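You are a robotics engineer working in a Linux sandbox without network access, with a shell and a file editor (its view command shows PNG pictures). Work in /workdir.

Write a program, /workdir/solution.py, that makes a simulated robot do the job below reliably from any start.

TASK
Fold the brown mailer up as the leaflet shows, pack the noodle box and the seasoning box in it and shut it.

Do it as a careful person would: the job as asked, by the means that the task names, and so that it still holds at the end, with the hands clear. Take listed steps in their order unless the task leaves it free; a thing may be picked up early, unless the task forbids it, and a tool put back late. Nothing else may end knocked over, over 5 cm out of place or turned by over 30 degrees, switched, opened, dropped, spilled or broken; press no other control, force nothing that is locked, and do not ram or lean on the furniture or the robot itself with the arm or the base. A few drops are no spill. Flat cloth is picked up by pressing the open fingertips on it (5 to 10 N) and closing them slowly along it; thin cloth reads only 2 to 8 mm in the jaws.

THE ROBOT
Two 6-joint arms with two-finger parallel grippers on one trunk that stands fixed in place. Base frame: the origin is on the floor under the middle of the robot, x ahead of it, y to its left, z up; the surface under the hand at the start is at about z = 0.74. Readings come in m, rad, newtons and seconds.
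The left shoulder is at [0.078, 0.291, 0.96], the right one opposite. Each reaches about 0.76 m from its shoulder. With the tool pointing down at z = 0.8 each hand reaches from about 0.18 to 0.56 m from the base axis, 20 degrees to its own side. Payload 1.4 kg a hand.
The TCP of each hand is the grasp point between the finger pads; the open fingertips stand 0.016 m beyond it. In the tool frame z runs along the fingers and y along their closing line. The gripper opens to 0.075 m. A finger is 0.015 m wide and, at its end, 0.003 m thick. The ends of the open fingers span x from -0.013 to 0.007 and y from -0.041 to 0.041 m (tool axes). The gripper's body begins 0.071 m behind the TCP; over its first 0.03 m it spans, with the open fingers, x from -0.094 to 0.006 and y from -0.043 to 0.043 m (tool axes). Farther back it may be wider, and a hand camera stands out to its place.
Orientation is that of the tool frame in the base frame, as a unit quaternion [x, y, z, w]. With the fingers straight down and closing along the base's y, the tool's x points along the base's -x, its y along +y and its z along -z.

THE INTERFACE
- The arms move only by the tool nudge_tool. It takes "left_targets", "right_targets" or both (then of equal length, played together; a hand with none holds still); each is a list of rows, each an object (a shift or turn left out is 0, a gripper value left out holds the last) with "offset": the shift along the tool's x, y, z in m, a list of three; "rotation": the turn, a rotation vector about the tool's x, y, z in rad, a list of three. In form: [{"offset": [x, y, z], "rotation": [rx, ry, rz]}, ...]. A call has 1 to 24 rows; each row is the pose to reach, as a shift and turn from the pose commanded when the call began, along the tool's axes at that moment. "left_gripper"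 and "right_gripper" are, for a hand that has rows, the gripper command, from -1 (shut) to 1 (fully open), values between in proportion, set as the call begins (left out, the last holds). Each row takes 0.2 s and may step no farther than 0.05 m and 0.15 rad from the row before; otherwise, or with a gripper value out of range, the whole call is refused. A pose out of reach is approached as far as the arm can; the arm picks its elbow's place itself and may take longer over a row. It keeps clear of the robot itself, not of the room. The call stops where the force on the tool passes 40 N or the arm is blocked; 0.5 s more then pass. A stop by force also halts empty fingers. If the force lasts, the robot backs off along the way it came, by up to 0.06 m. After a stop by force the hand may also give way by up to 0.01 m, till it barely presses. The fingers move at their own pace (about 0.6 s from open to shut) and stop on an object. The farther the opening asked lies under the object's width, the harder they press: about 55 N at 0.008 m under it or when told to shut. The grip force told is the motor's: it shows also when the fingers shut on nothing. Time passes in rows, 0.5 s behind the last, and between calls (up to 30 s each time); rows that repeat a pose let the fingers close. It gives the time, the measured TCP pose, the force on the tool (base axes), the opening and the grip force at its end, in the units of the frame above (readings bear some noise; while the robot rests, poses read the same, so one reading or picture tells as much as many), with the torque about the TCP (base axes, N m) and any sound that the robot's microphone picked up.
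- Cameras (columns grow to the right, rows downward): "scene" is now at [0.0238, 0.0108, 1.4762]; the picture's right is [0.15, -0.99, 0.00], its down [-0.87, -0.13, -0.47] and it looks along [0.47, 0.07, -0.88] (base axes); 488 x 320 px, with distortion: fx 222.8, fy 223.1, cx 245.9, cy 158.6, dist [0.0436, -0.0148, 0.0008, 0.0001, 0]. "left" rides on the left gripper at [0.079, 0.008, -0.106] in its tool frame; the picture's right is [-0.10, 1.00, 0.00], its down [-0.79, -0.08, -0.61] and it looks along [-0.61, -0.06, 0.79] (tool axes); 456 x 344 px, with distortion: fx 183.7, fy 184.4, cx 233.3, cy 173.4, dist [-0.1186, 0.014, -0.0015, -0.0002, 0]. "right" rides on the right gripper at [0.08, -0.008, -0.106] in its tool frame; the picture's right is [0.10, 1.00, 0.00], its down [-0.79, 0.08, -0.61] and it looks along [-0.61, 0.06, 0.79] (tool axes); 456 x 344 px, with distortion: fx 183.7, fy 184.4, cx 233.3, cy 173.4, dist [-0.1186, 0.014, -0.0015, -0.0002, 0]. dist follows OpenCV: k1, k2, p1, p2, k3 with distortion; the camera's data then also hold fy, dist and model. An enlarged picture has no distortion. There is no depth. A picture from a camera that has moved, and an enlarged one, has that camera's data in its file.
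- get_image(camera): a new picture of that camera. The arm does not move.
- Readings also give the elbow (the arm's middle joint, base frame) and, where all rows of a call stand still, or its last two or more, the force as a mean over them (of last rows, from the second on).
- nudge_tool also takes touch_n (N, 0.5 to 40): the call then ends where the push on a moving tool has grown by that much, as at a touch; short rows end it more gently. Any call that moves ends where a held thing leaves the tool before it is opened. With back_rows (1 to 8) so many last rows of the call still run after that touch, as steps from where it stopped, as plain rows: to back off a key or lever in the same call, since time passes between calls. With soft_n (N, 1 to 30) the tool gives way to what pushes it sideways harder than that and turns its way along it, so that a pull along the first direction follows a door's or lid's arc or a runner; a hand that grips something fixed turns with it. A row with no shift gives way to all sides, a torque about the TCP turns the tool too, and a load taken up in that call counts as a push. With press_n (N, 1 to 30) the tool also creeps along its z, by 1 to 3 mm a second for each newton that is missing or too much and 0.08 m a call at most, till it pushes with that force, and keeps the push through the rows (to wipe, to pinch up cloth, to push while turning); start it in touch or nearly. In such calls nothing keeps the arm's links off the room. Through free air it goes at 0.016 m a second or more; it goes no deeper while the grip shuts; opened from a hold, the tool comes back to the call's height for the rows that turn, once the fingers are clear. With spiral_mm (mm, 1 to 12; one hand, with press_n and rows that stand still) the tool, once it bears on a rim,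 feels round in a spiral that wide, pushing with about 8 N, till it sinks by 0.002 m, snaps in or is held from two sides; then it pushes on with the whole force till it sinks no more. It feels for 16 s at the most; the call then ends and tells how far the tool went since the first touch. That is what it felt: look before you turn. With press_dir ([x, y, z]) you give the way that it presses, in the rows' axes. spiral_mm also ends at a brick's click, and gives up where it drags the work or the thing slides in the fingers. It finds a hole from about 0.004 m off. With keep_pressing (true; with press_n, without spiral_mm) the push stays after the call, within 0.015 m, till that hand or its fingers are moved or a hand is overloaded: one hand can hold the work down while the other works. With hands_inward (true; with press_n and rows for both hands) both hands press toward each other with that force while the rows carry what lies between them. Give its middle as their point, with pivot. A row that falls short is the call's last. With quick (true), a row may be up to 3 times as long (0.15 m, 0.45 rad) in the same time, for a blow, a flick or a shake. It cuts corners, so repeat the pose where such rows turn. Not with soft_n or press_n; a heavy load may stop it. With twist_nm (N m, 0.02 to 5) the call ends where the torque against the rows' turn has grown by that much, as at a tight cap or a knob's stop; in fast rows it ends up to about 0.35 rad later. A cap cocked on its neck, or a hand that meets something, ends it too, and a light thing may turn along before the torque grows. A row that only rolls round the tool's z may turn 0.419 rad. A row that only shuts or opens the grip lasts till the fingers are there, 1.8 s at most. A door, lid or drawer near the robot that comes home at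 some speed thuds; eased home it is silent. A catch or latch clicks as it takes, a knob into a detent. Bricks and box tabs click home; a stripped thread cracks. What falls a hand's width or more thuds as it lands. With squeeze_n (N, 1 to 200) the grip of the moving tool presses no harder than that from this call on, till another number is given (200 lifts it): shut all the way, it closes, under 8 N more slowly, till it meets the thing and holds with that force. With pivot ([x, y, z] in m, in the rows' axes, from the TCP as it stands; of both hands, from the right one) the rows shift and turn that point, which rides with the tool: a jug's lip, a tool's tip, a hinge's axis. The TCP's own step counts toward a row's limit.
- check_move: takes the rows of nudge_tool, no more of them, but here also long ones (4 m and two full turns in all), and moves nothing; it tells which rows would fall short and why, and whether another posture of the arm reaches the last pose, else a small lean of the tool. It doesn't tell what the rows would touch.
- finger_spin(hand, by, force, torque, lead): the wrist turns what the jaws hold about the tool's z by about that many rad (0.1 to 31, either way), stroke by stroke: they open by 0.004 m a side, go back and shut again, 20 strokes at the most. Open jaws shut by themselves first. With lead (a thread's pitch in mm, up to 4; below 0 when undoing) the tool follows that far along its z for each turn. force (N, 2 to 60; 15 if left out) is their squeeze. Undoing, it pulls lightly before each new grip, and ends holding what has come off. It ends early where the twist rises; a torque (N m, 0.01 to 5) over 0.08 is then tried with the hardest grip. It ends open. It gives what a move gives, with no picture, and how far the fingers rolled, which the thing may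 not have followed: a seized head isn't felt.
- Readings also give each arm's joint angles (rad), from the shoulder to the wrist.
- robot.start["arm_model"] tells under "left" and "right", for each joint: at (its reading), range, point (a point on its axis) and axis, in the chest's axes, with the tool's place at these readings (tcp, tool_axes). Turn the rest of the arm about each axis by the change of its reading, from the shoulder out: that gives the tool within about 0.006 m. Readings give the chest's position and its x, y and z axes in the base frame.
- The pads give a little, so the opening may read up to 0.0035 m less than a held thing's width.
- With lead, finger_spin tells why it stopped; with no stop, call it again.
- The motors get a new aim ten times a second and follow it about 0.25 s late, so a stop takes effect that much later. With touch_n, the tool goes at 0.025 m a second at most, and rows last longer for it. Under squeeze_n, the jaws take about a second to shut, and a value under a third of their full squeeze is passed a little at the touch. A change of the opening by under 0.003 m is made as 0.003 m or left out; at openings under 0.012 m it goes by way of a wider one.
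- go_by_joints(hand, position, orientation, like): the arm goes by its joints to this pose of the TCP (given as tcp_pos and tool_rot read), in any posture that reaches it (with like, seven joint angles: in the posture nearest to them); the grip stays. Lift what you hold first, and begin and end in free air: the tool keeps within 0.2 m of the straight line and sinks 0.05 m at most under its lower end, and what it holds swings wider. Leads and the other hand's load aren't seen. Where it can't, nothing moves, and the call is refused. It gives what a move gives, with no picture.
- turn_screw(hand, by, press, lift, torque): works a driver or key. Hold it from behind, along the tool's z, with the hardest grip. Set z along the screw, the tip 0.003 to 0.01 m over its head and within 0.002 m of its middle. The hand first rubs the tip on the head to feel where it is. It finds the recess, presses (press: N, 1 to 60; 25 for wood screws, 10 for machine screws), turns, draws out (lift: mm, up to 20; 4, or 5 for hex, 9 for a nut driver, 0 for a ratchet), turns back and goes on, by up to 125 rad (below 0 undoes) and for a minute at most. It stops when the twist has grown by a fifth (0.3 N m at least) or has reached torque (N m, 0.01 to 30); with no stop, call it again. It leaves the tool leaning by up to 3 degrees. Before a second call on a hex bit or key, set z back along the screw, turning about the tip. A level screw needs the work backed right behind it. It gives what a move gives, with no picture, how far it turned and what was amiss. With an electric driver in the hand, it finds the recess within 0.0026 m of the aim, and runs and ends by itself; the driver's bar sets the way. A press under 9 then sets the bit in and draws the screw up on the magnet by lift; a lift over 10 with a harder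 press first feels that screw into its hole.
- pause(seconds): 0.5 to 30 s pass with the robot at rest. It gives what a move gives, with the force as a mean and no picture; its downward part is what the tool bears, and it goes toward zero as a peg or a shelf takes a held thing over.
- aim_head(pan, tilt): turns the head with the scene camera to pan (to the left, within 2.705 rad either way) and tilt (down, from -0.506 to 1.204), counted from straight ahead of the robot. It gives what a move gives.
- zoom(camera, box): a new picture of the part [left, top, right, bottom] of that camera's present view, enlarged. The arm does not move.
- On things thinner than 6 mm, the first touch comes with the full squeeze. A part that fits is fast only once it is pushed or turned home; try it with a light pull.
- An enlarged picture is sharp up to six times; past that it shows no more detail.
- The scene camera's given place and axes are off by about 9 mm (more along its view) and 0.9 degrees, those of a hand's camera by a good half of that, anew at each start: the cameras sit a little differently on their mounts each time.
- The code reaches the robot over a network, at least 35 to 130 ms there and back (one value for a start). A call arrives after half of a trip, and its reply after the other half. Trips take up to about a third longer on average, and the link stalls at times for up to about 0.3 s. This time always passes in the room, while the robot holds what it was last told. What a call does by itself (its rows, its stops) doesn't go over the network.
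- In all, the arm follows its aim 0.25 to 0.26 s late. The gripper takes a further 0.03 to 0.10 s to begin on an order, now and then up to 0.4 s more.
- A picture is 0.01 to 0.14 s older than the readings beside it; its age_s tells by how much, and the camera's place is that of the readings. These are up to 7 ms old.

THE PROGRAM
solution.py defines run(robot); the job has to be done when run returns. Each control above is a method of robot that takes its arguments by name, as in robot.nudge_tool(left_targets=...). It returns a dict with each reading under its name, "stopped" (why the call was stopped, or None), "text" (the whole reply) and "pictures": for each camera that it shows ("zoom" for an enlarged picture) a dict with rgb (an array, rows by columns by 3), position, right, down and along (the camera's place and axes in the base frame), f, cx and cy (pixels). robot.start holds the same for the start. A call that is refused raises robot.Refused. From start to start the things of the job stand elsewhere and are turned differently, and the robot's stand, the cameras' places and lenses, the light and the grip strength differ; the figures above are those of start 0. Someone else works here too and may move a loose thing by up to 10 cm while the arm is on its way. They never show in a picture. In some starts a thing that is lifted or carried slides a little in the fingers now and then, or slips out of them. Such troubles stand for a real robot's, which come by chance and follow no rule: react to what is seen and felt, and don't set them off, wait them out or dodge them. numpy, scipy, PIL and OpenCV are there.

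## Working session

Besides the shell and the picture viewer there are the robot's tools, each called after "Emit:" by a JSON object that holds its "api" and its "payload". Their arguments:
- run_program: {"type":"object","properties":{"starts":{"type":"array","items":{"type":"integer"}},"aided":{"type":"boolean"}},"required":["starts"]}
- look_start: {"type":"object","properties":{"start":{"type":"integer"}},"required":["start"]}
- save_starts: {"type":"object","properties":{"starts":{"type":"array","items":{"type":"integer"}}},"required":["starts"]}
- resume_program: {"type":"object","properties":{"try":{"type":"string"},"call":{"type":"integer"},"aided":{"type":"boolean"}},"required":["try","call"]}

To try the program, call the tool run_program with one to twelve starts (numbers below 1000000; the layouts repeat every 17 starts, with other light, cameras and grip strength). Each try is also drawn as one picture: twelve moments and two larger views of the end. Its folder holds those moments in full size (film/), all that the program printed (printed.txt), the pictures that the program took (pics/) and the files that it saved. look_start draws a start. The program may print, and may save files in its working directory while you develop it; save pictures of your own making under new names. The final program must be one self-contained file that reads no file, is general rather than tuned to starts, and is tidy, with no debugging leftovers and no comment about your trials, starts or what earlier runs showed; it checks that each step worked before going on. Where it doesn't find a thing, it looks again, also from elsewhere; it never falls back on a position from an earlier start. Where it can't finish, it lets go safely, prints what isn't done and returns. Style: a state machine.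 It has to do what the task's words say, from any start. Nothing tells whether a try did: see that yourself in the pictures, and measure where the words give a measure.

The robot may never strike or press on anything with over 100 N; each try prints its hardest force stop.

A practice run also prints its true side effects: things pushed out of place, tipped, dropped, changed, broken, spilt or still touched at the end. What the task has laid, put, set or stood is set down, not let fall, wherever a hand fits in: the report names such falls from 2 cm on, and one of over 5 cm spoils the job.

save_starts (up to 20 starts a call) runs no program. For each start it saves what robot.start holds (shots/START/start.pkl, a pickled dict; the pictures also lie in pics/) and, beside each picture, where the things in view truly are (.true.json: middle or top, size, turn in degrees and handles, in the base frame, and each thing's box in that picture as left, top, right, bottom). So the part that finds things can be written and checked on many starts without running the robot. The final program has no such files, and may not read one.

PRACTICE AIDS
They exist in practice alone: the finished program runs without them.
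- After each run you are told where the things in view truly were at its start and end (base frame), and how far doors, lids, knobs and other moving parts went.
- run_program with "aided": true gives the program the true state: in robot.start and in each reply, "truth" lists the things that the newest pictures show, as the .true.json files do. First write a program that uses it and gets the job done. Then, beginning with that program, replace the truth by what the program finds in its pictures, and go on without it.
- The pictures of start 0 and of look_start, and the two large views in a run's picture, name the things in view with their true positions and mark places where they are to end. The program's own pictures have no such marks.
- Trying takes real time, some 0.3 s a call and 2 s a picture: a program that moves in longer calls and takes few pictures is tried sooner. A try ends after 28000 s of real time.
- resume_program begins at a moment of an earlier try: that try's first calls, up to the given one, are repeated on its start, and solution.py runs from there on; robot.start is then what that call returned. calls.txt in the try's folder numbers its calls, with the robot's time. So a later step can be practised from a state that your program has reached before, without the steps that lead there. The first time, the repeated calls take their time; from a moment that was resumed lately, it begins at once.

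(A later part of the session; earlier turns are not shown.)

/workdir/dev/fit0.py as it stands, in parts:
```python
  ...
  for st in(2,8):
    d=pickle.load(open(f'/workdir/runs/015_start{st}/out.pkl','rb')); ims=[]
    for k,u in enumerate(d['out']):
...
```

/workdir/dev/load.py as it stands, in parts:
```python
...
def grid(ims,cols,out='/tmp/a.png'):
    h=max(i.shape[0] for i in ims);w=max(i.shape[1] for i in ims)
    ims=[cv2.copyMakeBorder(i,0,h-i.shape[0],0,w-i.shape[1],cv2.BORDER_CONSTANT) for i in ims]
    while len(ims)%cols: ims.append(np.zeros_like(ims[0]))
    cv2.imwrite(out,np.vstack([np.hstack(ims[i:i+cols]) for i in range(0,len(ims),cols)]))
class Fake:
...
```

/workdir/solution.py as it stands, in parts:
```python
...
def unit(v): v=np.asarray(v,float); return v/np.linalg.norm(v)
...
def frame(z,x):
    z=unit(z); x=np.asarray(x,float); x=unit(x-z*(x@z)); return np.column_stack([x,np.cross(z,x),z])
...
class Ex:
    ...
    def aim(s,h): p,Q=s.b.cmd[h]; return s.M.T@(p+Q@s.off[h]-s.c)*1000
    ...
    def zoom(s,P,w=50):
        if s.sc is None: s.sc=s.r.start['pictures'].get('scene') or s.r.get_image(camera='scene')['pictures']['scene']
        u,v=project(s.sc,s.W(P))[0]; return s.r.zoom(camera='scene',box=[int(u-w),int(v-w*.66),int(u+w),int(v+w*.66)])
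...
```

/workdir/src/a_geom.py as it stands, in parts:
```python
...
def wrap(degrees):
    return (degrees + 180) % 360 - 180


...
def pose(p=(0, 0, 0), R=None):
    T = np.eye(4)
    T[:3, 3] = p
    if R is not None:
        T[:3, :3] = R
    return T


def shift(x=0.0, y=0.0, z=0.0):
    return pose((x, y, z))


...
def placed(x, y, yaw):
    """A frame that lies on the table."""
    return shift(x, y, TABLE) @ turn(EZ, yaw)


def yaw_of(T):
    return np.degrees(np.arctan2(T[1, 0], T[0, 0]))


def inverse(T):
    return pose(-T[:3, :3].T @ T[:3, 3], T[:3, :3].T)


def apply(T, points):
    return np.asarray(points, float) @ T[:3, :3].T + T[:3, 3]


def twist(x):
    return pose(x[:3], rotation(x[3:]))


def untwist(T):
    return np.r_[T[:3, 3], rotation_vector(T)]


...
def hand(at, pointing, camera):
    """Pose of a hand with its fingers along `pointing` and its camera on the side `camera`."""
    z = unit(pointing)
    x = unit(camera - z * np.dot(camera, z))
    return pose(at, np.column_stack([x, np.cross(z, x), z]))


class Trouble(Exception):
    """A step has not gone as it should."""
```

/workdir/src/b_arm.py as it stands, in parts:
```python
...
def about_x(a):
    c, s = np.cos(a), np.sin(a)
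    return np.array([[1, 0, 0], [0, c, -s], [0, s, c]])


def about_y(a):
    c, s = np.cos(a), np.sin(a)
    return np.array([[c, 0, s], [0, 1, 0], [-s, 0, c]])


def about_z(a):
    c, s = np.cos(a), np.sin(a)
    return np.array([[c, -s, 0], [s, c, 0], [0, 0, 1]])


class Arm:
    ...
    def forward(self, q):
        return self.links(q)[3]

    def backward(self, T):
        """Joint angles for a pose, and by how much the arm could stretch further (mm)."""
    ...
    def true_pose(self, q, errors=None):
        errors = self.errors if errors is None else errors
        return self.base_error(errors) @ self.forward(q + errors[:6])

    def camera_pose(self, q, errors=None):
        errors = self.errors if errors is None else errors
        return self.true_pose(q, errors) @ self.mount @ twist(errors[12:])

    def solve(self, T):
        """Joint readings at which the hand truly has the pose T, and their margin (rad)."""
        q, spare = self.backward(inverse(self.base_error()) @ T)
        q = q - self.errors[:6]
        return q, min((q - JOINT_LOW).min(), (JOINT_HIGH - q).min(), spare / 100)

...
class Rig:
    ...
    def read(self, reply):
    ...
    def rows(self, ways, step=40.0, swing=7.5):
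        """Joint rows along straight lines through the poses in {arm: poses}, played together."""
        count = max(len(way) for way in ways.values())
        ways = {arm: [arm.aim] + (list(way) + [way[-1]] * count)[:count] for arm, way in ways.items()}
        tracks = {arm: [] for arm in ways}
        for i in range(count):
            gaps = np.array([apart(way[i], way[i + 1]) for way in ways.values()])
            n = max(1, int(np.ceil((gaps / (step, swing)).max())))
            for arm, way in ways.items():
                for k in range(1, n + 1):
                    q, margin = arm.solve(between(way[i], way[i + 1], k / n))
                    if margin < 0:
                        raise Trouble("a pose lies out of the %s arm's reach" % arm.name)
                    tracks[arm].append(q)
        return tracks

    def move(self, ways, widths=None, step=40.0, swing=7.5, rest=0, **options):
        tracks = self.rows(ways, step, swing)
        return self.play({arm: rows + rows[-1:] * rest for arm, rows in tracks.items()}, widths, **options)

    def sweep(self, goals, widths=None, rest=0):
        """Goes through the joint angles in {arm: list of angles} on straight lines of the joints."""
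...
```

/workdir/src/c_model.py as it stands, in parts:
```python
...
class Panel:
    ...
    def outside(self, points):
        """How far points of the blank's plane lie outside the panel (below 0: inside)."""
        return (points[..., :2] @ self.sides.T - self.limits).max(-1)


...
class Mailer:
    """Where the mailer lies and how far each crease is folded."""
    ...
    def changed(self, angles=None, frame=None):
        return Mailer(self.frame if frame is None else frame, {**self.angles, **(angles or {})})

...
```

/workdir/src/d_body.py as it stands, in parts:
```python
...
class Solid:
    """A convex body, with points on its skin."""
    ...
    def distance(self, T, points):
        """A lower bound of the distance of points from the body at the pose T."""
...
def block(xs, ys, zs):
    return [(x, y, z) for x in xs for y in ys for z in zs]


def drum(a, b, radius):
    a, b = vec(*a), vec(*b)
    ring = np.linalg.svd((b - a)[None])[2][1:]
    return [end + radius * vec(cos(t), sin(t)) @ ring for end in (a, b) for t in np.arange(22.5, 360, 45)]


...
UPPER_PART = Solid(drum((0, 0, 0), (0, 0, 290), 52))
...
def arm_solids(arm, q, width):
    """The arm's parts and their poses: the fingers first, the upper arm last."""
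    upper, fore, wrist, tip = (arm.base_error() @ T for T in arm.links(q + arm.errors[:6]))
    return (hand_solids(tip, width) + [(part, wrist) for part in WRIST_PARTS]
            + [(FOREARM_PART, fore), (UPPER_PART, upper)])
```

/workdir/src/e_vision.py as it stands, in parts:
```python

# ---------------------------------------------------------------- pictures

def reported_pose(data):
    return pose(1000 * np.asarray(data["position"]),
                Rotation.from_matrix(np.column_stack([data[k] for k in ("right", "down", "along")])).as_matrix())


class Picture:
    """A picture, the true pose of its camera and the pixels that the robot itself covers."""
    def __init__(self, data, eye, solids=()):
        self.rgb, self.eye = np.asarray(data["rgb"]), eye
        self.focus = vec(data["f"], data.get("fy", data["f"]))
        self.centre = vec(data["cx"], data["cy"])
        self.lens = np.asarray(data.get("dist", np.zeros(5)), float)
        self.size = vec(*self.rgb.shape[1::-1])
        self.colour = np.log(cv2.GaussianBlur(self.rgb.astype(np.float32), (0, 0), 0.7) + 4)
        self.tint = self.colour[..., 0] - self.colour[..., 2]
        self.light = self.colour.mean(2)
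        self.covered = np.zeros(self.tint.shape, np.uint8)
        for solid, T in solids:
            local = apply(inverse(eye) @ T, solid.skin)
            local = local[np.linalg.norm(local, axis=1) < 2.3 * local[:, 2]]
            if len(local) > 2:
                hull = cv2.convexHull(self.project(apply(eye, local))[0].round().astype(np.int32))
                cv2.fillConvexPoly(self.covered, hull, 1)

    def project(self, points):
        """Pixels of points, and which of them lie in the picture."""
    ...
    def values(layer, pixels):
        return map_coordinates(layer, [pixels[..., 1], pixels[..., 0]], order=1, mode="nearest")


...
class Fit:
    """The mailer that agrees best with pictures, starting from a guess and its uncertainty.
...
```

View /tmp/a.png

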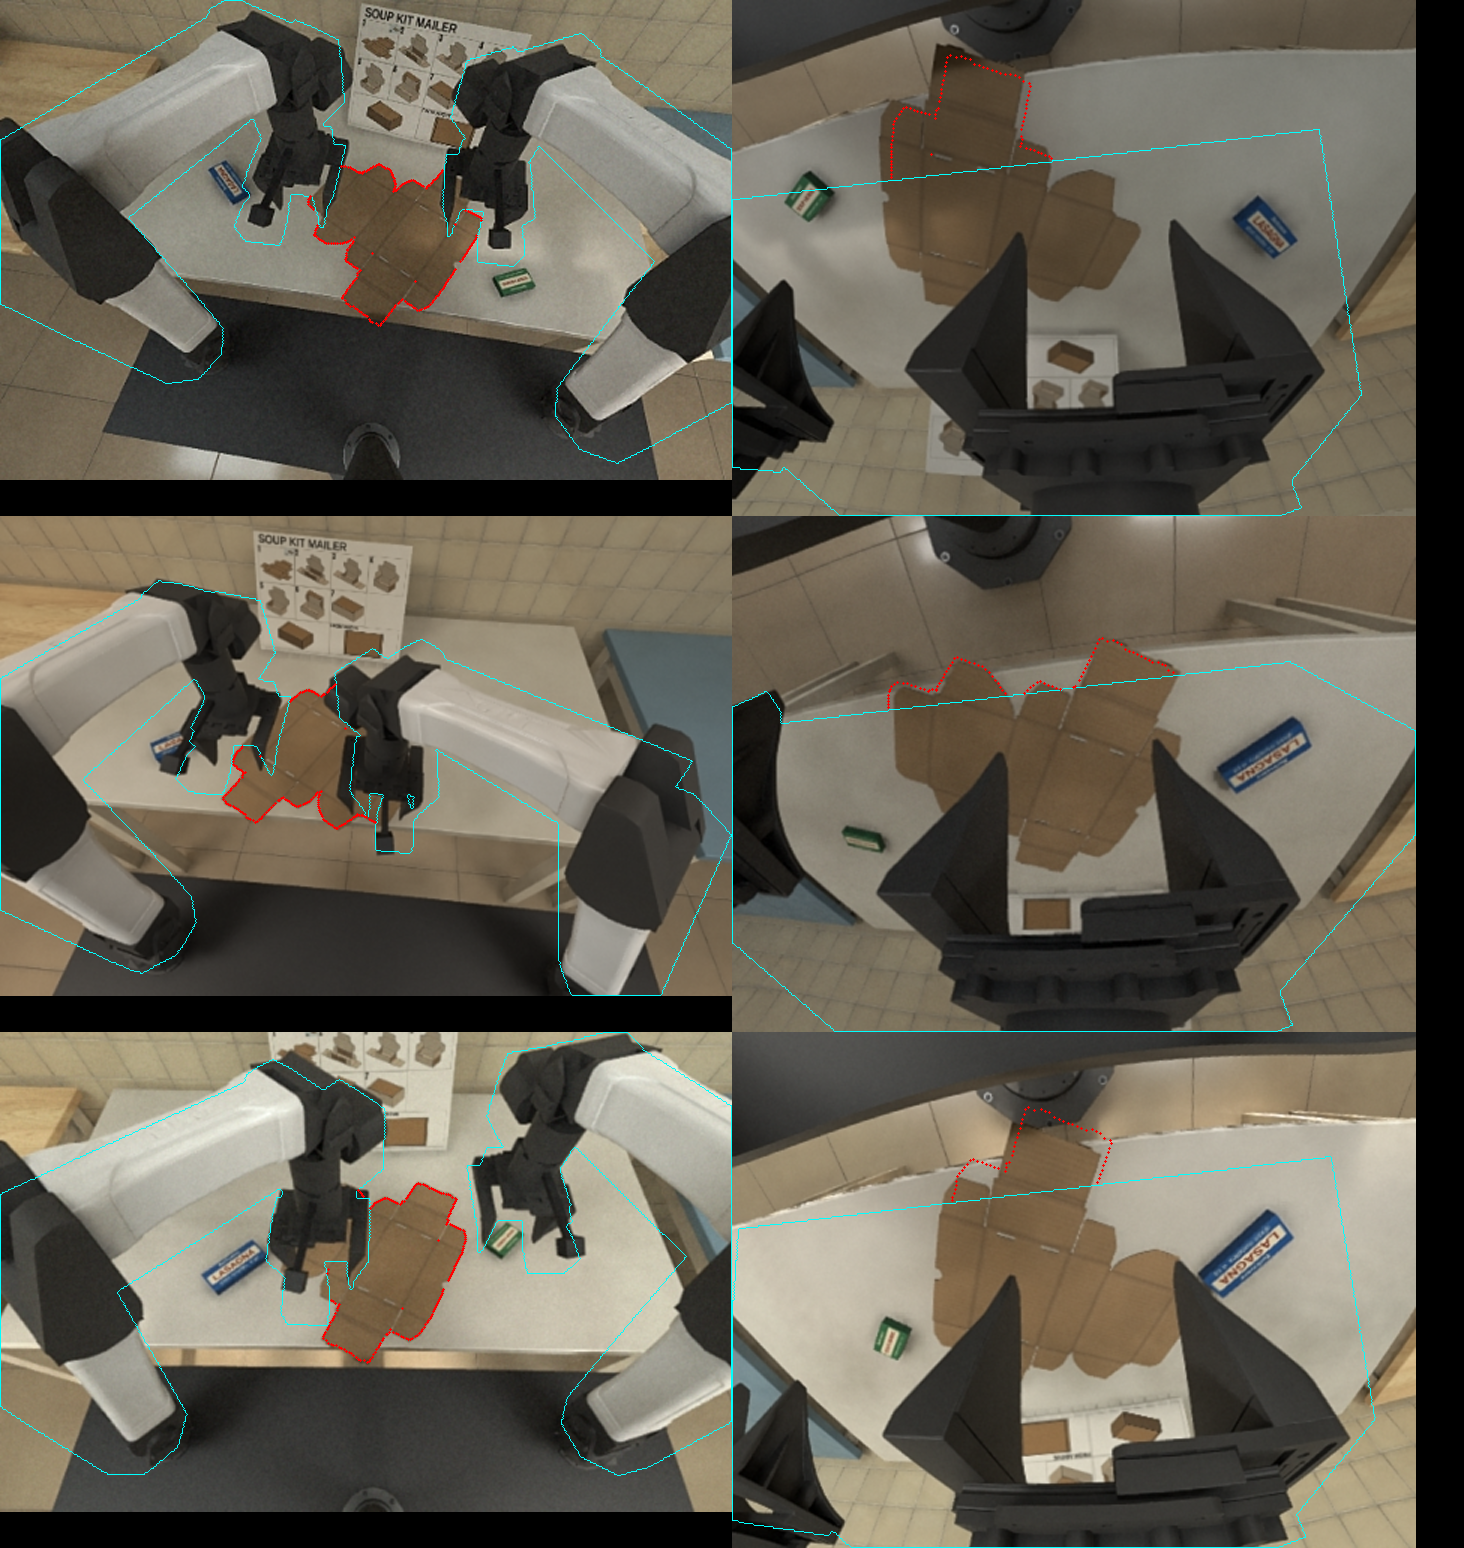

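```bash
cd /workdir && python3 - <<'EOF'
import re
s=open('src/e_vision.py').read()
s=s.replace("            if len(local) > 2:\n","            if len(local) > 2 and solid.distance(T, eye[None, :3, 3]) > 10:\n")
open('src/e_vision.py','w').write(s)
EOF
cat > src/f_calib.py <<'EOF'

# ---------------------------------------------------------------- calibration

ARM_SPREAD = np.r_[np.radians([1.5, 1.5, 1.5, 4, 4, 4]), [8] * 3, np.radians([0.6] * 3), [5] * 3, np.radians([0.5] * 3)]
HEAD_SPREAD = np.r_[[9] * 3, np.radians([0.9] * 3)]


class Sighting:
    """The flat blank as one picture shows it. `source` is an arm's joints or the head's pose."""

    def __init__(self, arm, source, picture, fit, session):
        self.arm, self.source, self.session = arm, source, session
        self.seen = inverse(fit.mailer.frame) @ picture.eye
        noise = np.linalg.inv(fit.information[:6, :6] + np.diag(np.r_[[1e-4] * 3, [1.0] * 3]))
        if arm:
            noise += np.diag(np.r_[[0.5] * 3, [0.002] * 3] ** 2)
        self.weight = np.linalg.cholesky(np.linalg.inv(noise)).T


def calibrate(arms, head_error, sightings, frames):
    """Fits the arms' errors, the head camera's error and the blank's places to the sightings."""
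    spread = np.r_[ARM_SPREAD, ARM_SPREAD, HEAD_SPREAD]

    def misses(x):
        found = [x[:42] / spread]
        for s in sightings:
            if s.arm:
                eye = s.arm.camera_pose(s.source, x[:18] if s.arm is arms[0] else x[18:36])
            else:
                eye = s.source @ twist(x[36:42])
            miss = s.weight @ untwist(s.seen @ inverse(eye) @ placed(*x[42 + 3 * s.session:][:3]))
            found.append(miss / (1 + miss @ miss / 100) ** 0.35)
        return np.concatenate(found)

    start = np.r_[arms[0].errors, arms[1].errors, head_error, np.ravel([(*T[:2, 3], yaw_of(T)) for T in frames])]
    x = least_squares(misses, start, x_scale=np.r_[spread, [5, 5, 1] * len(frames)], ftol=1e-4, max_nfev=25).x
    arms[0].errors, arms[1].errors = x[:18], x[18:36]
    return x[36:42], [placed(*v) for v in x[42:].reshape(-1, 3)], misses(x)[42:].reshape(-1, 6)

EOF
cat > /tmp/t.py <<'EOF'
exec(open('/workdir/dev/load.py').read())
ims=[]
for st in(2,8):
  d=pickle.load(open(f'/workdir/runs/015_start{st}/out.pkl','rb'))
  for sub in(slice(None),slice(0,None,2),slice(1,None,2)):
    r=Rig(Fake(st)); M=Mailer(pose(d['c']*1000,d['M'])); S=[]
    for a in r.arms: a.mount=inverse(a.forward(a.joints))@reported_pose(r.robot.start['pictures'][a.name])
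    for z in d['Z'][:0]+[d['Z'][4]]:
        p=Picture(z,reported_pose(z)); f=Fit(M,[p],vec(12,12,12,1,1,2)); S.append(Sighting(None,p.eye,p,f,0))
    for u in d['out'][sub]:
        a=getattr(r,u['h']); q=a.backward(pose(u['pose'][0]*1000,u['pose'][1])@inverse(TIP_TO_TCP))[0]; u['qq']=q
        p=Picture(u['pic'],a.camera_pose(q),arm_solids(a,q,u['w']*1000)); f=Fit(M,[p],vec(15,15,15,4,4,4))
        if sub==slice(None): print((f.count,round(f.share,2)),end='')
        S.append(Sighting(a,q,p,f,0))
    t=time.time(); he,fr,ms=calibrate(r.arms,np.zeros(6),S,[M.frame]); print('\n',time.time()-t,fr[0][:3,3],yaw_of(fr[0]),'chi',np.linalg.norm(ms,axis=1).round(1))
    for a in r.arms:
        print(a.name,np.degrees(a.errors[:6]),a.errors[6:9],a.errors[12:15],np.degrees(a.errors[15:]))
        q=a.backward(hand(vec(400,30,745),-EZ,-EX))[0]; print('   tip in mailer',apply(inverse(fr[0]),a.true_pose(q)[:3,3]))
        O=[u for u in d['out'] if u['h']==a.name and u['w']>0.07]
        if sub==slice(None):
            mx=np.percentile([u['pic']['rgb'] for u in O],75,axis=0).astype(np.uint8)
            p=Picture(O[0]['pic'],a.mount@twist(a.errors[12:])); im=cv2.resize(mx[130:190,150:340,::-1],None,fx=7,fy=7,interpolation=cv2.INTER_CUBIC)
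            for s in(1,-1):
                for P in((6,37.5*s,0),(6,40.5*s,0),(-9,37.5*s,0),(6,37.5*s,-20),(0,37.5*s,0)):
                    uv=(p.project(vec(*P))[0][0]-(150,130)+.5)*7; cv2.circle(im,tuple(uv.astype(int)),2,(0,0,255),-1)
            ims.append(im)
grid(ims,1)
EOF
python3 /tmp/t.py
```

```text
(114, np.float64(0.91))(141, np.float64(0.83))(117, np.float64(0.92))(188, np.float64(0.88))(137, np.float64(0.85))(166, np.float64(0.9))(144, np.float64(0.85))(140, np.float64(0.86))(187, np.float64(0.86))(173, np.float64(0.89))(108, np.float64(0.75))(150, np.float64(0.84))(148, np.float64(0.9))(211, np.float64(0.88))(125, np.float64(0.89))(148, np.float64(0.89))(189, np.float64(0.89))(142, np.float64(0.89))(113, np.float64(0.86))(203, np.float64(0.93))(154, np.float64(0.93))(104, np.float64(0.79))(145, np.float64(0.92))(217, np.float64(0.89))(203, np.float64(0.91))(215, np.float64(0.89))(180, np.float64(0.88))(195, np.float64(0.86))(164, np.float64(0.9))(200, np.float64(0.94))(178, np.float64(0.89))(196, np.float64(0.88))
 1.4516661167144775 [440.47  64.5  740.  ] -50.056783931794854 chi [0.8 3.6 1.1 0.8 1.4 3.  2.8 2.7 2.9 2.  2.9 1.5 1.2 1.5 2.7 1.8 1.3 1.3 2.5 1.7 1.6 2.5 1.7 3.  2.1 2.  2.2 2.2 2.2 1.8 1.6 1.3 1.5]
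left [-0.08  0.73  0.01  6.05 -0.44  4.95] [ 9.2   2.52 -1.85] [-3.73 -0.43  0.85] [0.16 0.41 0.32]
   tip in mailer [-20.01 -54.8    3.04]
right [ 1.12 -1.1   0.67  1.68  2.7  -1.36] [-4.78  0.36 -8.4 ] [-1.66 -3.07 -8.56] [0.09 0.51 0.42]
   tip in mailer [ -2.2  -65.17   2.48]

 0.764399528503418 [440.37  65.32 740.  ] -50.01448603558377 chi [0.8 3.8 0.8 2.3 2.1 2.3 1.3 1.6 1.3 1.2 1.2 2.2 2.5 1.5 2.1 2.4 1.7]
left [-0.11  0.66  0.41  5.7  -0.5   4.96] [ 9.75  2.96 -0.97] [-3.56 -0.62  0.82] [0.07 0.39 0.3 ]
   tip in mailer [-19.95 -54.59   3.  ]
right [ 1.16 -0.62  0.29  1.66  2.65 -1.27] [-5.28 -0.4  -6.  ] [-1.66 -3.67 -8.05] [0.09 0.48 0.4 ]
   tip in mailer [ -1.89 -65.94   2.61]

 0.7572884559631348 [441.    62.89 740.  ] -50.14372962117211 chi [0.8 1.2 1.1 2.6 2.5 2.4 1.6 2.3 1.1 2.  0.9 1.6 1.5 1.9 2.4 1.3 1.4]
left [ 0.11  0.17 -0.15  6.1  -0.15  5.02] [ 7.47  2.81 -5.25] [-3.93 -0.62  1.56] [0.27 0.37 0.29]
   tip in mailer [-20.44 -55.4    3.9 ]
right [ 0.98 -0.55  0.54  1.85  2.54 -1.4 ] [-3.39  0.67 -6.93] [ -1.69  -1.67 -10.01] [0.08 0.56 0.46]
   tip in mailer [ -2.26 -64.91   0.68]
(196, np.float64(0.86))(110, np.float64(0.89))(171, np.float64(0.79))(182, np.float64(0.78))(150, np.float64(0.91))(123, np.float64(0.77))(206, np.float64(0.79))(136, np.float64(0.93))(167, np.float64(0.79))(191, np.float64(0.96))(138, np.float64(0.74))(180, np.float64(0.79))(149, np.float64(0.79))(111, np.float64(0.67))(94, np.float64(0.71))(114, np.float64(0.94))(172, np.float64(0.8))(160, np.float64(0.81))(132, np.float64(0.8))(187, np.float64(0.94))(169, np.float64(0.89))(145, np.float64(0.74))(190, np.float64(0.93))(215, np.float64(0.96))(205, np.float64(0.92))(142, np.float64(0.95))(188, np.float64(0.9))(183, np.float64(0.94))(170, np.float64(0.93))(120, np.float64(0.83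))(186, np.float64(0.89))(152, np.float64(0.76))
 1.4291160106658936 [459.32 -30.33 740.  ] 178.04216314056765 chi [0.4 3.2 2.1 3.8 1.8 2.3 2.1 1.5 1.6 1.9 2.6 3.4 3.3 2.8 2.4 3.8 4.2 2.8 2.8 3.2 3.2 1.9 1.7 1.4 2.7 2.1 1.7 1.8 1.5 3.3 2.1 2.  2.8]
left [ 0.73  1.11  0.46  0.44  0.8  -0.29] [ 5.79 -2.64  2.75] [-2.97  0.69  3.32] [-0.45 -0.34 -0.17]
   tip in mailer [ 63.75 -58.7   -1.26]
right [-0.43  0.23  0.53  0.85  0.33 -1.74] [ 1.28  0.81 -2.35] [ 1.9  -1.53 -4.1 ] [-0.37  0.24  0.1 ]
   tip in mailer [ 62.06 -49.06  -0.54]

 0.7435665130615234 [460.82 -30.94 740.  ] 177.97363092038339 chi [0.3 1.9 3.  1.5 3.  2.5 2.1 2.1 3.7 1.9 1.8 1.6 2.6 1.7 1.5 3.4 2.4]
left [ 0.6   0.89  0.62 -0.16  0.67 -0.65] [ 5.07 -2.59  0.25] [-3.46  2.    1.8 ] [-0.43 -0.2  -0.05]
   tip in mailer [ 64.15 -58.77  -3.12]
right [-0.51 -0.16  0.58  0.97  0.39 -1.81] [ 1.26  0.9  -3.25] [ 2.17 -1.6  -2.66] [-0.33  0.2   0.06]
   tip in mailer [ 62.69 -49.37   1.34]

 0.6229045391082764 [458.97 -31.12 740.  ] 178.00424654643268 chi [0.4 2.2 1.3 2.4 1.  1.9 2.3 2.3 3.9 2.4 3.1 0.9 2.3 1.3 1.9 1.2 3.2]
left [ 0.8   0.3   0.38  1.    0.77 -0.12] [ 5.49 -2.03 -2.99] [-2.55  0.43  4.48] [-0.37 -0.37 -0.21]
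   tip in mailer [ 63.48 -58.96  -0.53]
right [-0.41  0.39  0.42  1.02  0.37 -1.63] [ 1.72  0.41 -2.84] [ 1.62 -1.15 -5.19] [-0.36  0.26  0.13]
   tip in mailer [ 61.81 -49.09  -1.73]
```

View /tmp/a.png

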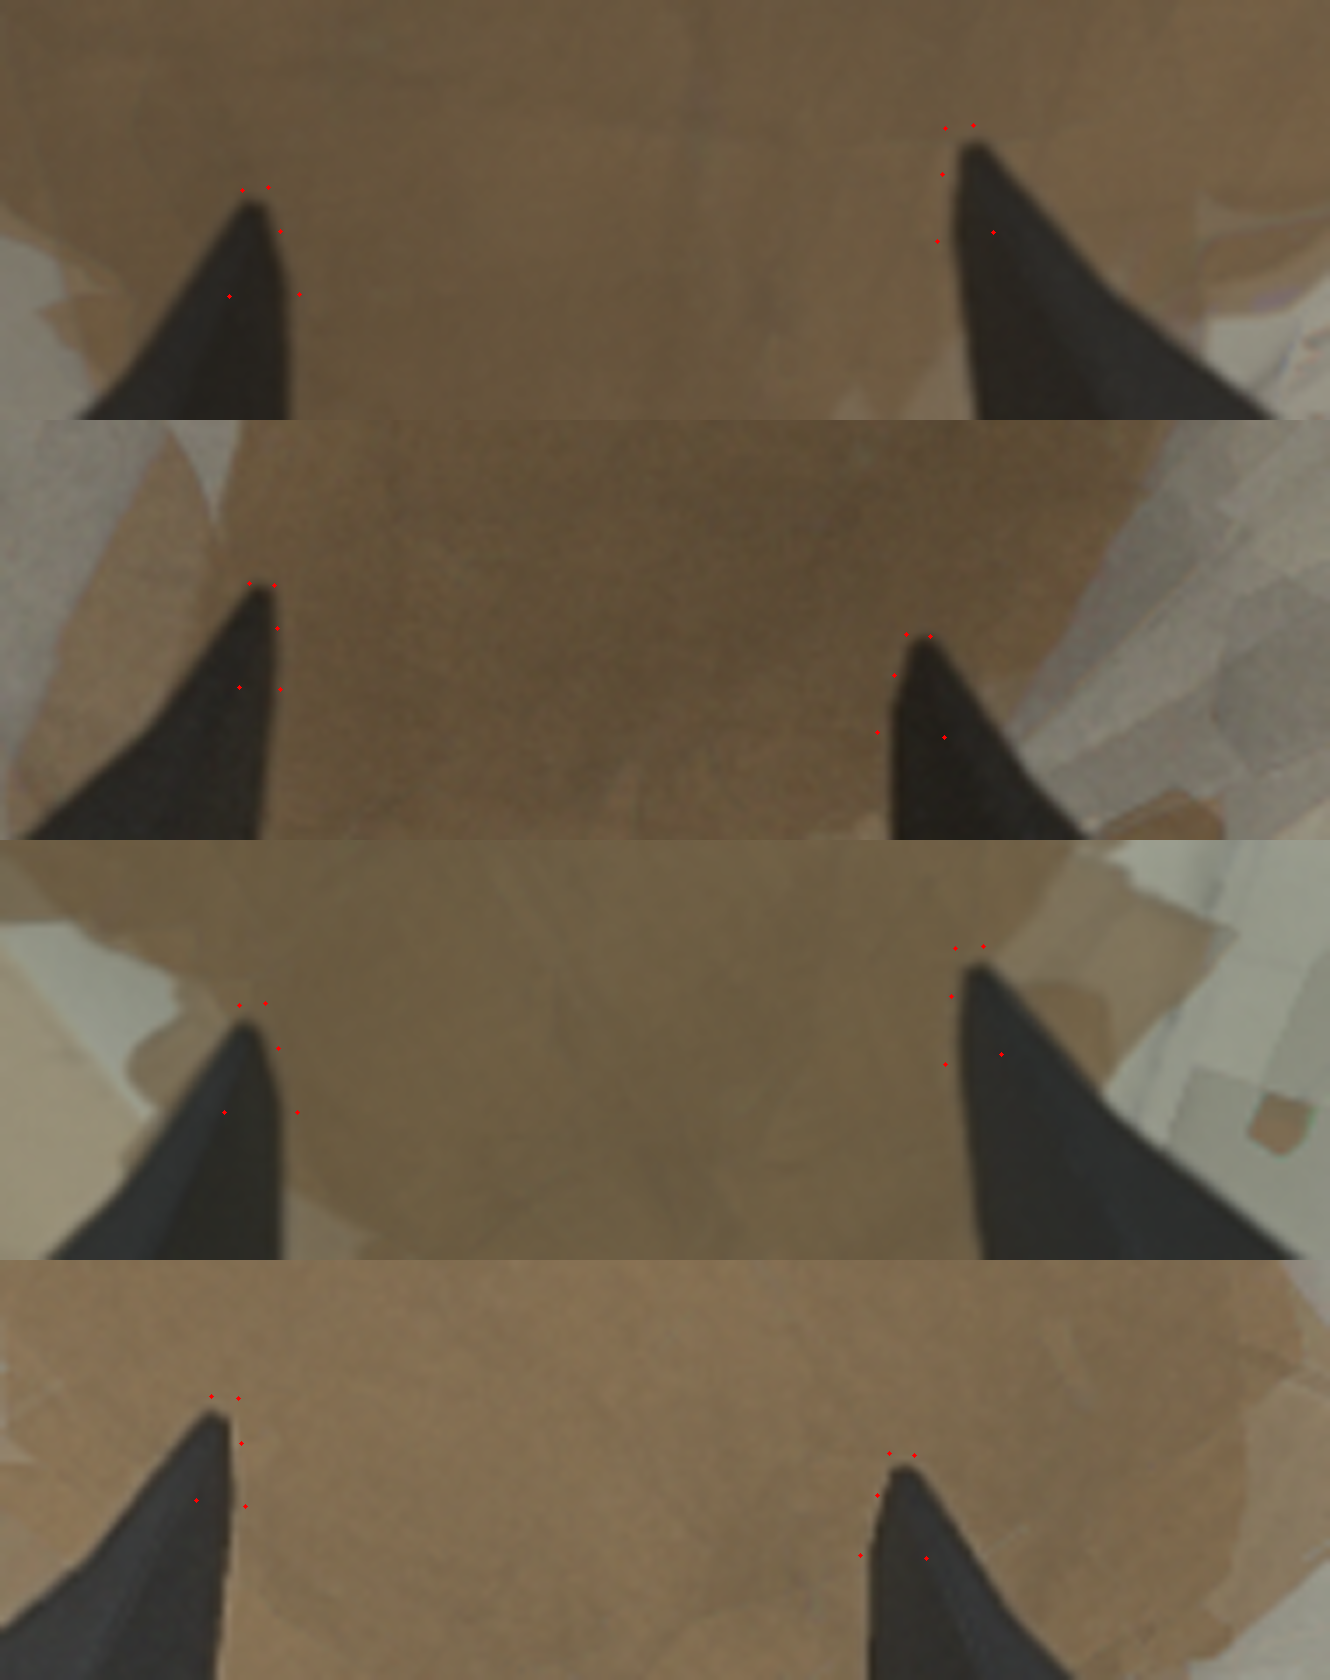

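```bash
cd /workdir && cat >> src/d_body.py <<'EOF'

TRUNK = [Solid(block((-200, 155), (-420, 420), (865, 895))), Solid(drum((-20, 0, 890), (-20, 0, 1500), 60))]


def card_points(panel, spacing=9.0):
    low, high = panel.outline.min(0), panel.outline.max(0)
    inside = np.array([(x, y) for x in np.arange(low[0] + 4, high[0], spacing)
                       for y in np.arange(low[1] + 4, high[1], spacing)])
    flat = np.vstack([inside[panel.outside(inside) < 0], panel.outline, panel.points[:, :2]])
    return np.insert(flat, 2, CARD / 2, 1)


CARD_POINTS = {name: card_points(panel) for name, panel in PANELS.items()}


def mailer_points(mailer, but=()):
    frames = mailer.frames()
    return np.vstack([apply(frames[n], CARD_POINTS[n]) for n in NAMES if n not in but])


class Room:
    """What an arm has to keep clear of: the table, the leaflet, the trunk and loose points."""

    def __init__(self, points, far_limit, other_solids=()):
        self.far_limit = far_limit
        self.points = np.vstack([np.zeros((1, 3))] + list(points))
        self.other = list(other_solids)
        self.other_skin = np.vstack([np.zeros((1, 3))] + [apply(T, solid.skin) for solid, T in self.other])

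    def gap(self, solids):
        """The least distance between these solids and the room; the robot's own parts count as nearer."""
        skin = np.vstack([apply(T, solid.skin) for solid, T in solids])
        gaps = [skin[:, 2].min() - TABLE, self.far_limit - skin[:, 0].max()]
        gaps += [solid.distance(T, self.points) for solid, T in solids]
        gaps += [solid.distance(T, self.other_skin) - 5 for solid, T in solids]
        gaps += [solid.distance(T, skin) - 5 for solid, T in self.other]
        free = np.vstack([apply(T, solid.corners) for solid, T in solids if solid is not UPPER_PART])
        return min(gaps + [part.distance(np.eye(4), free) for part in TRUNK])


def plan_way(arm, start, goal, width, room, keep=18.0):
    """Joint angles to pass on a free way from start to goal, or None."""
    def gap(q):
        return room.gap(arm_solids(arm, q, width))

    def reach(a, b):
        return float(abs(b - a) @ (500, 550, 450, 280, 200, 110))

    ends = [(q, gap(q)) for q in (start, goal)]

    def free(a, b):
        t = 0.0
        while t < 1:
            q = a + (b - a) * t
            spare = gap(q) - min([keep] + [g - 2 + 0.12 * reach(q, end) for end, g in ends])
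            if spare < 0:
                return False
            t += max(15, 1.5 * spare) / max(reach(a, b), 1)
        return True

    def lifted(q, by):
        T = arm.true_pose(q)
        for share in (0.0, 0.15, 0.3):
            moved, margin = arm.solve(pose(by + share * (arm.base - T[:3, 3]) * (1, 1, 0)) @ T)
            if margin > 0.03:
                return moved
        return q

    ways = [[]]
    for height in (50, 110, 190, 270):
        a, b = lifted(start, height * EZ), lifted(goal, height * EZ)
        ways += [[a], [b], [a, b]]
    chance = np.random.default_rng(0)
    for k in range(150):
        a, b = (lifted(q, chance.uniform((-90, -130, 0), (50, 130, 220))) for q in (start, goal))
        middle = np.clip((a + b) / 2 + chance.normal(0, 0.35, 6), JOINT_LOW + 0.05, JOINT_HIGH - 0.05)
        ways.append([a, middle, b] if k % 2 and arm.solve(arm.true_pose(middle))[1] > 0.05 else [a, b])
    for way in ways:
        stops = [start] + way + [goal]
        if all(free(a, b) for a, b in zip(stops, stops[1:])):
            return stops[1:]
    return None

EOF
cat > src/g_survey.py <<'EOF'

# ---------------------------------------------------------------- finding things

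class TopView:
    """A picture laid flat on the table's level: rows along x, columns along y."""

    PITCH = 5.0
    CORNER = vec(0, -900)

    def __init__(self, picture):
        rows, columns = np.mgrid[0:210, 0:360]
        self.x, self.y = self.CORNER[0] + self.PITCH * rows, self.CORNER[1] + self.PITCH * columns
        pixels, shown = picture.project(np.column_stack([self.x.ravel(), self.y.ravel(), np.full(rows.size, TABLE)]))
        pixels = pixels.reshape(*rows.shape, 2)
        self.shown = shown.reshape(rows.shape) & (picture.values(picture.covered, pixels) == 0)
        colour = np.dstack([picture.values(picture.colour[..., k], pixels) for k in range(3)])
        middle = colour[self.shown & (abs(self.x - 500) < 140) & (abs(self.y) < 480)]
        tints = middle[:, 0] - middle[:, 2]
        self.table_colour = np.median(middle[abs(tints - np.percentile(tints, 30)) < 0.08], axis=0)
        self.colour = colour - self.table_colour
        self.tint = self.colour[..., 0] - self.colour[..., 2]

    def likely_places(self, mailer, eye, count=4):
        """Frames at which the outline of this mailer best matches the brown in the view."""
        brown = (((self.tint - 0.3) / 0.25).clip(-1, 1) * self.shown).astype(np.float32)
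        half, found = 64, []
        padded = cv2.copyMakeBorder(brown, *[half] * 4, cv2.BORDER_CONSTANT, value=0)
        for yaw in range(0, 360, 5):
            shape = np.zeros((2 * half + 1,) * 2, np.uint8)
            centre = vec(400, 0, TABLE)
            for name, T in mailer.changed(frame=placed(400, 0, yaw)).frames().items():
                corners = apply(T, np.insert(PANELS[name].outline, 2, 0, 1))
                cast_down = eye + (corners - eye) * ((TABLE - eye[2]) / (corners[:, 2:] - eye[2]))
                cv2.fillPoly(shape, [((cast_down - centre)[:, 1::-1] / self.PITCH + half).round().astype(np.int32)], 1)
            ring = cv2.dilate(shape, np.ones((11, 11), np.uint8)) - shape
            score = cv2.matchTemplate(padded, (shape / shape.sum() - ring / ring.sum()).astype(np.float32), cv2.TM_CCORR)
            score[(abs(self.x - 450) > 280) | (abs(self.y) > 450)] = -9
            best = np.unravel_index(score.argmax(), score.shape)
            found.append((score[best], self.x[best], self.y[best], yaw))
        places = []
        for _, x, y, yaw in sorted(found, reverse=True):
            if all(abs(wrap(yaw - other[2])) > 12 for other in places):
                places.append((x, y, yaw))
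        return [placed(*p) for p in places[:count]]

EOF
cat > src/h_work.py <<'EOF'

# ---------------------------------------------------------------- looking and getting about

VIEW_TURNS = [(-15, 0, 0), (10, 30, 70), (-45, -35, -60), (-40, 35, -75), (8, -30, -80), (-45, -30, 85),
              (-55, 20, 30), (5, -40, 25), (-10, 42, -20)]
LYING = vec(4, 4, 0.2, 0.05, 0.05, 2)


class Worker(Rig):
    """The robot with what it knows of the table, the mailer and the boxes."""

    def __init__(self, robot):
        super().__init__(robot)
        for arm in self.arms:
            arm.mount = inverse(arm.forward(arm.joints)) @ reported_pose(robot.start["pictures"][arm.name])
        self.head_error = np.zeros(6)
        self.head = None
        self.mailer = None
        self.boxes = {}
        self.near_edge, self.far_limit = 330.0, 640.0
        self.sightings, self.places = [], []

    def solids(self):
        return [s for arm in self.arms for s in arm_solids(arm, arm.joints, arm.width)]

    def room(self, arm, but=()):
        other = self.other(arm)
        points = [mailer_points(self.mailer, but)] if self.mailer else []
        points += [box.points() for name, box in self.boxes.items() if name not in but]
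        return Room(points, self.far_limit, arm_solids(other, other.joints, other.width))

    def travel(self, arm, goal, width=None, rest=0, keep=18.0):
        """Takes a hand through free air to a pose, or to joint angles."""
        if goal.ndim == 2:
            goal, margin = arm.solve(goal)
            if margin < 0:
                raise Trouble("a pose lies out of the %s arm's reach" % arm.name)
        widest = arm.width if width is None else max(width, arm.width)
        way = plan_way(arm, arm.aimed, goal, widest, self.room(arm), keep)
        if way is None:
            raise Trouble("the %s arm finds no free way" % arm.name)
        if not self.sweep({arm: way}, None if width is None else {arm: width}, rest):
            raise Trouble("the %s arm was stopped on its way" % arm.name)

    def park(self, *arms):
        for arm in arms or self.arms:
            goal = vec(-1.2, 0.2, 1.55, 1.25, np.pi / 2, 0)
            if abs(arm.aimed - goal).max() > 0.05:
                self.travel(arm, goal)

    def scene(self, points=None, border=12):
        """A picture from the head, enlarged to these points if there are any."""
        if points is None or self.head is None:
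            data = self.robot.get_image(camera="scene")["pictures"]["scene"]
            self.head = {**data, "rgb": data["rgb"] * 0}
        if points is not None:
            whole = Picture(self.head, reported_pose(self.head) @ twist(self.head_error))
            pixels = whole.project(points)[0]
            low, high = pixels.min(0) - border, pixels.max(0) + border
            half = np.minimum(max(((high - low) / whole.size).max(), 1 / 6), 1) * whole.size / 2
            middle = np.clip((low + high) / 2, half, whole.size - half)
            box = [int(round(v)) for v in np.r_[middle - half, middle + half]]
            data = self.robot.zoom(camera="scene", box=box)["pictures"]["zoom"]
        picture = Picture(data, reported_pose(data) @ twist(self.head_error), self.solids())
        picture.reported = reported_pose(data)
        return picture

    def hand_picture(self, arm):
        data = self.robot.get_image(camera=arm.name)["pictures"][arm.name]
        return Picture(data, arm.camera_pose(arm.joints), self.solids())

    def search_mailer(self, shape):
        """Finds the mailer, folded like `shape`, anywhere on the table."""
        picture = self.scene()
        fits = [Fit(shape.changed(frame=T), [picture], vec(10, 10, 0.2, 0.05, 0.05, 4))
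                for T in TopView(picture).likely_places(shape, picture.eye[:3, 3])]
        best = max(fits, key=lambda fit: fit.score)
        if best.share < 0.45:
            raise Trouble("the mailer is not to be seen")
        self.mailer = best.mailer

    def view_pose(self, arm, turns, chance):
        """Joint angles at which the hand is turned about so and its camera shows much of the blank."""
        room, best = self.room(arm), (70, None)
        eye = Picture(self.robot.start["pictures"][arm.name], np.eye(4))
        outline = np.vstack([PANELS[n].outline for n in NAMES])
        outline = apply(self.mailer.frame, np.insert(outline, 2, 0, 1))
        for k in range(60):
            at = apply(self.mailer.frame, (*chance.uniform((-130, -70), (130, 180)), chance.uniform(60, 140)))
            pitch, lean, roll = np.radians(turns) * (1 - k / 150)
            azimuth = np.arctan2(*(at - arm.base)[1::-1])
            R = about_z(azimuth) @ about_y(pitch) @ about_x(arm.side * lean) @ about_z(arm.side * roll) @ FINGERS_DOWN
            q, margin = arm.solve(pose(at, R))
            if margin > 0.1:
                eye.eye = arm.camera_pose(q)
                pixels, shown = eye.project(outline)
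                count = 100 * (shown & (pixels[:, 1] < 150 + 0.5 * abs(pixels[:, 0] - eye.centre[0]))).mean()
                count = 70 + count - 0.3 * k
                if count > best[0] and room.gap(arm_solids(arm, q, FULL_WIDTH)) > 35:
                    best = count, q
        return best[1]

    def learn_errors(self, views):
        """Looks at the flat blank with all cameras and fits the robot's hidden errors to it."""
        session, chance = len(self.places), np.random.default_rng(len(self.places))
        picture = self.scene(self.mailer.corners())
        fit = Fit(self.mailer, [picture], vec(8, 8, 8, 1, 1, 2))
        self.sightings.append(Sighting(None, picture.reported, picture, fit, session))
        self.places.append(self.mailer.frame)
        for arm in self.arms:
            known = sum(s.arm is arm for s in self.sightings) >= 3
            goals = [q for q in (self.view_pose(arm, t, chance) for t in VIEW_TURNS[:views]) if q is not None]
            while goals:
                goal = goals.pop(int(np.argmin([abs(q - arm.aimed).max() for q in goals])))
                self.travel(arm, goal, FULL_WIDTH, rest=2, keep=30)
                picture = self.hand_picture(arm)
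                fit = Fit(self.mailer, [picture], vec(5, 5, 5, 1, 1, 1) * (1 if known else 4))
                arm.shots = getattr(arm,"shots",[]) + [picture.rgb]
                if fit.count > 60 and fit.share > 0.55:
                    self.sightings.append(Sighting(arm, arm.joints, picture, fit, session))
            self.park(arm)
        self.head_error, self.places, misses = calibrate(self.arms, self.head_error, self.sightings, self.places)
        self.mailer = Mailer(self.places[-1])
        return misses

EOF
cat > dev/hooks.py <<'EOF'

# ======== development hooks (not part of the final program)
import pickle, time, sys, base64, zlib, traceback
np.set_printoptions(precision=1, suppress=True, linewidth=220)
_LOG = open('log.txt', 'a')
def log(*a): print(*a, file=_LOG, flush=True)
SHORT = {'front wall': 'F', 'back wall': 'B', 'lid': 'Lid', 'tuck flap': 'T'}
LONG = {'front wall': 'front', 'back wall': 'back', 'lid': 'lid', 'tuck flap': 'flap'}
for _s, _g in (('left', -1), ('right', 1)):
    for _n, _k, _l in (('front ear', 'fe', 'front ear'), ('back ear', 'be', 'back ear'), ('outer wall', 'o', 'outer'), ('wall top', 't', 'top'), ('inner wall', 'i', 'inner'), ('lid wing', 'w', 'wing')):
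        SHORT[_s + ' ' + _n] = _s[0].upper() + _k; LONG[_s + ' ' + _n] = (_l, _g)
class Spy:
    def __init__(s, robot, n=0):
        s._r = robot; s.start = robot.start; s.Refused = robot.Refused; s.n = n; s.T = {}; s.t = 0; s.angles = {}; s.note(robot.start)
    def note(s, r):
        t = r.get('truth') or []
        s.now = {x['name']: x for x in (t['things'] if isinstance(t, dict) else t)}; s.T.update(s.now); s.t = r.get('time_s', s.t)
        s.angles.update({LONG[n[13:]]: x['now'] for n, x in s.now.items() if 'now' in x and n[13:] in LONG})
    def __getattr__(s, name):
        def f(**k):
            r = getattr(s._r, name)(**k); s.n += 1; s.note(r)
            x = ' | '.join(l for l in r['text'].split('\n') if l and not l.startswith(('time_s', 'left_', 'right_', 'chest', 'head pan')) and 'joints allow' not in l and 'stops so far' not in l)
            if x and name in ('nudge_tool', 'pause'): log('   !! #%d' % s.n, x[:260])
            return r
        return f
    def tstr(s):
        m = s.now.get('brown mailer')
        o = '' if not m else 'M%s y%s t%s ' % ([int(round(v * 1000)) for v in m['centre']], m['yaw'], m.get('tilt'))
        return o + ' '.join('%s=%.0f' % (SHORT[n[13:]], t['now']) for n, t in sorted(s.now.items()) if 'now' in t and n[13:] in SHORT and abs(t['now']) > 0.9)
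def say(w, *arms, tag=''):
    Mi = inverse(w.mailer.frame)
    log('#%d %.0fs' % (w.robot.n, w.robot.t), tag, *['%s %s>%s F%s w%.0f' % (a.name[0], apply(Mi, a.aim[:3, 3]).round(), apply(Mi, a.pose[:3, 3]), (Mi[:3, :3] @ a.force).round(), a.width) for a in arms], w.robot.tstr())
_CL = {}
def _enc(o, memo):
    if type(o).__name__ in _CL and not isinstance(o, type):
        if id(o) not in memo:
            memo[id(o)] = d = {'__c': type(o).__name__}; d['v'] = {k: _enc(v, memo) for k, v in vars(o).items() if k not in ('robot', 'shots')}
        return memo[id(o)]
    if isinstance(o, dict): return {k: _enc(v, memo) for k, v in o.items()}
    if isinstance(o, (list, tuple)): return type(o)(_enc(v, memo) for v in o)
    return o
def _dec(o, memo):
    if isinstance(o, dict) and '__c' in o:
        if id(o) not in memo:
            memo[id(o)] = x = object.__new__(_CL[o['__c']]); x.__dict__.update({k: _dec(v, memo) for k, v in o['v'].items()})
        return memo[id(o)]
    if isinstance(o, dict): return {k: _dec(v, memo) for k, v in o.items()}
    if isinstance(o, (list, tuple)): return type(o)(_dec(v, memo) for v in o)
    return o
def _classes(): _CL.update({k: v for k, v in globals().items() if isinstance(v, type) and k in ('Worker', 'Job', 'Folder', 'Arm', 'Mailer', 'Sighting', 'Box')})
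def checkpoint(w, name):
    _classes(); pickle.dump((w.robot.n, w.robot.angles, _enc(w, {})), open('ck_%s.pkl' % name, 'wb')); log('== checkpoint', name, 'call', w.robot.n, 't %.0f' % w.robot.t, w.robot.tstr())
def restore(robot, blob, cls):
    _classes(); n, ang, e = pickle.loads(zlib.decompress(base64.b64decode(blob))); e['__c'] = cls.__name__; w = _dec(e, {}); w.robot = Spy(robot, n); w.robot.angles = {**ang, **w.robot.angles}; return w
RESUME = None
EOF
cat > dev/build.py <<'EOF'
# build.py EXPERIMENT [checkpoint.pkl]
import sys,glob,base64,zlib,pickle
s=''.join(open(f).read() for f in sorted(glob.glob('/workdir/src/*.py')))+open('/workdir/dev/hooks.py').read()
if len(sys.argv)>2:
    b=open(sys.argv[2],'rb').read(); s+='RESUME = %r\n'%base64.b64encode(zlib.compress(b)).decode(); print('resume at call',pickle.loads(b)[0])
s+=open('/workdir/dev/%s.py'%sys.argv[1]).read()
compile(s,'solution.py','exec'); open('/workdir/solution.py','w').write(s)
EOF
cat > dev/x1.py <<'EOF'
def run(robot):
    w=Worker(Spy(robot)); t0=time.time()
    w.move({a:[shift(z=max(0,930-a.pose[2,3])+1)@a.pose] for a in w.arms})
    w.park(); w.robot.aim_head(pan=0,tilt=1.1)
    w.search_mailer(Mailer(np.eye(4))); log(w.mailer.frame[:3,3],yaw_of(w.mailer.frame),w.robot.tstr())
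    ms=w.learn_errors(9); log(len(ms),np.linalg.norm(ms,axis=1)); log(w.mailer.frame[:3,3],yaw_of(w.mailer.frame))
    pickle.dump({a.name:a.shots for a in w.arms},open('shots.pkl','wb'))
    checkpoint(w,'cal')
    for a in w.arms:
        P=apply(w.mailer.frame,(0,30,0)); P[1]+=25*a.side; d=unit((a.base-P)*(1,1,0))
        lean=max(0,np.linalg.norm((a.base-P)[:2])-480)/200
        T=hand(P,-EZ-lean*d,d); w.travel(a,shift(z=40)@T,0); w.move({a:[shift(z=12)@T]})
        for z in(7,3,-1,-5,-9): w.move({a:[shift(z=z)@T]},rest=2); say(w,a)
        w.move({a:[shift(z=60)@T]}); w.park(a)
    log(time.time()-t0,time.process_time())
EOF
python3 dev/build.py x1
```

```text
(no output)
```

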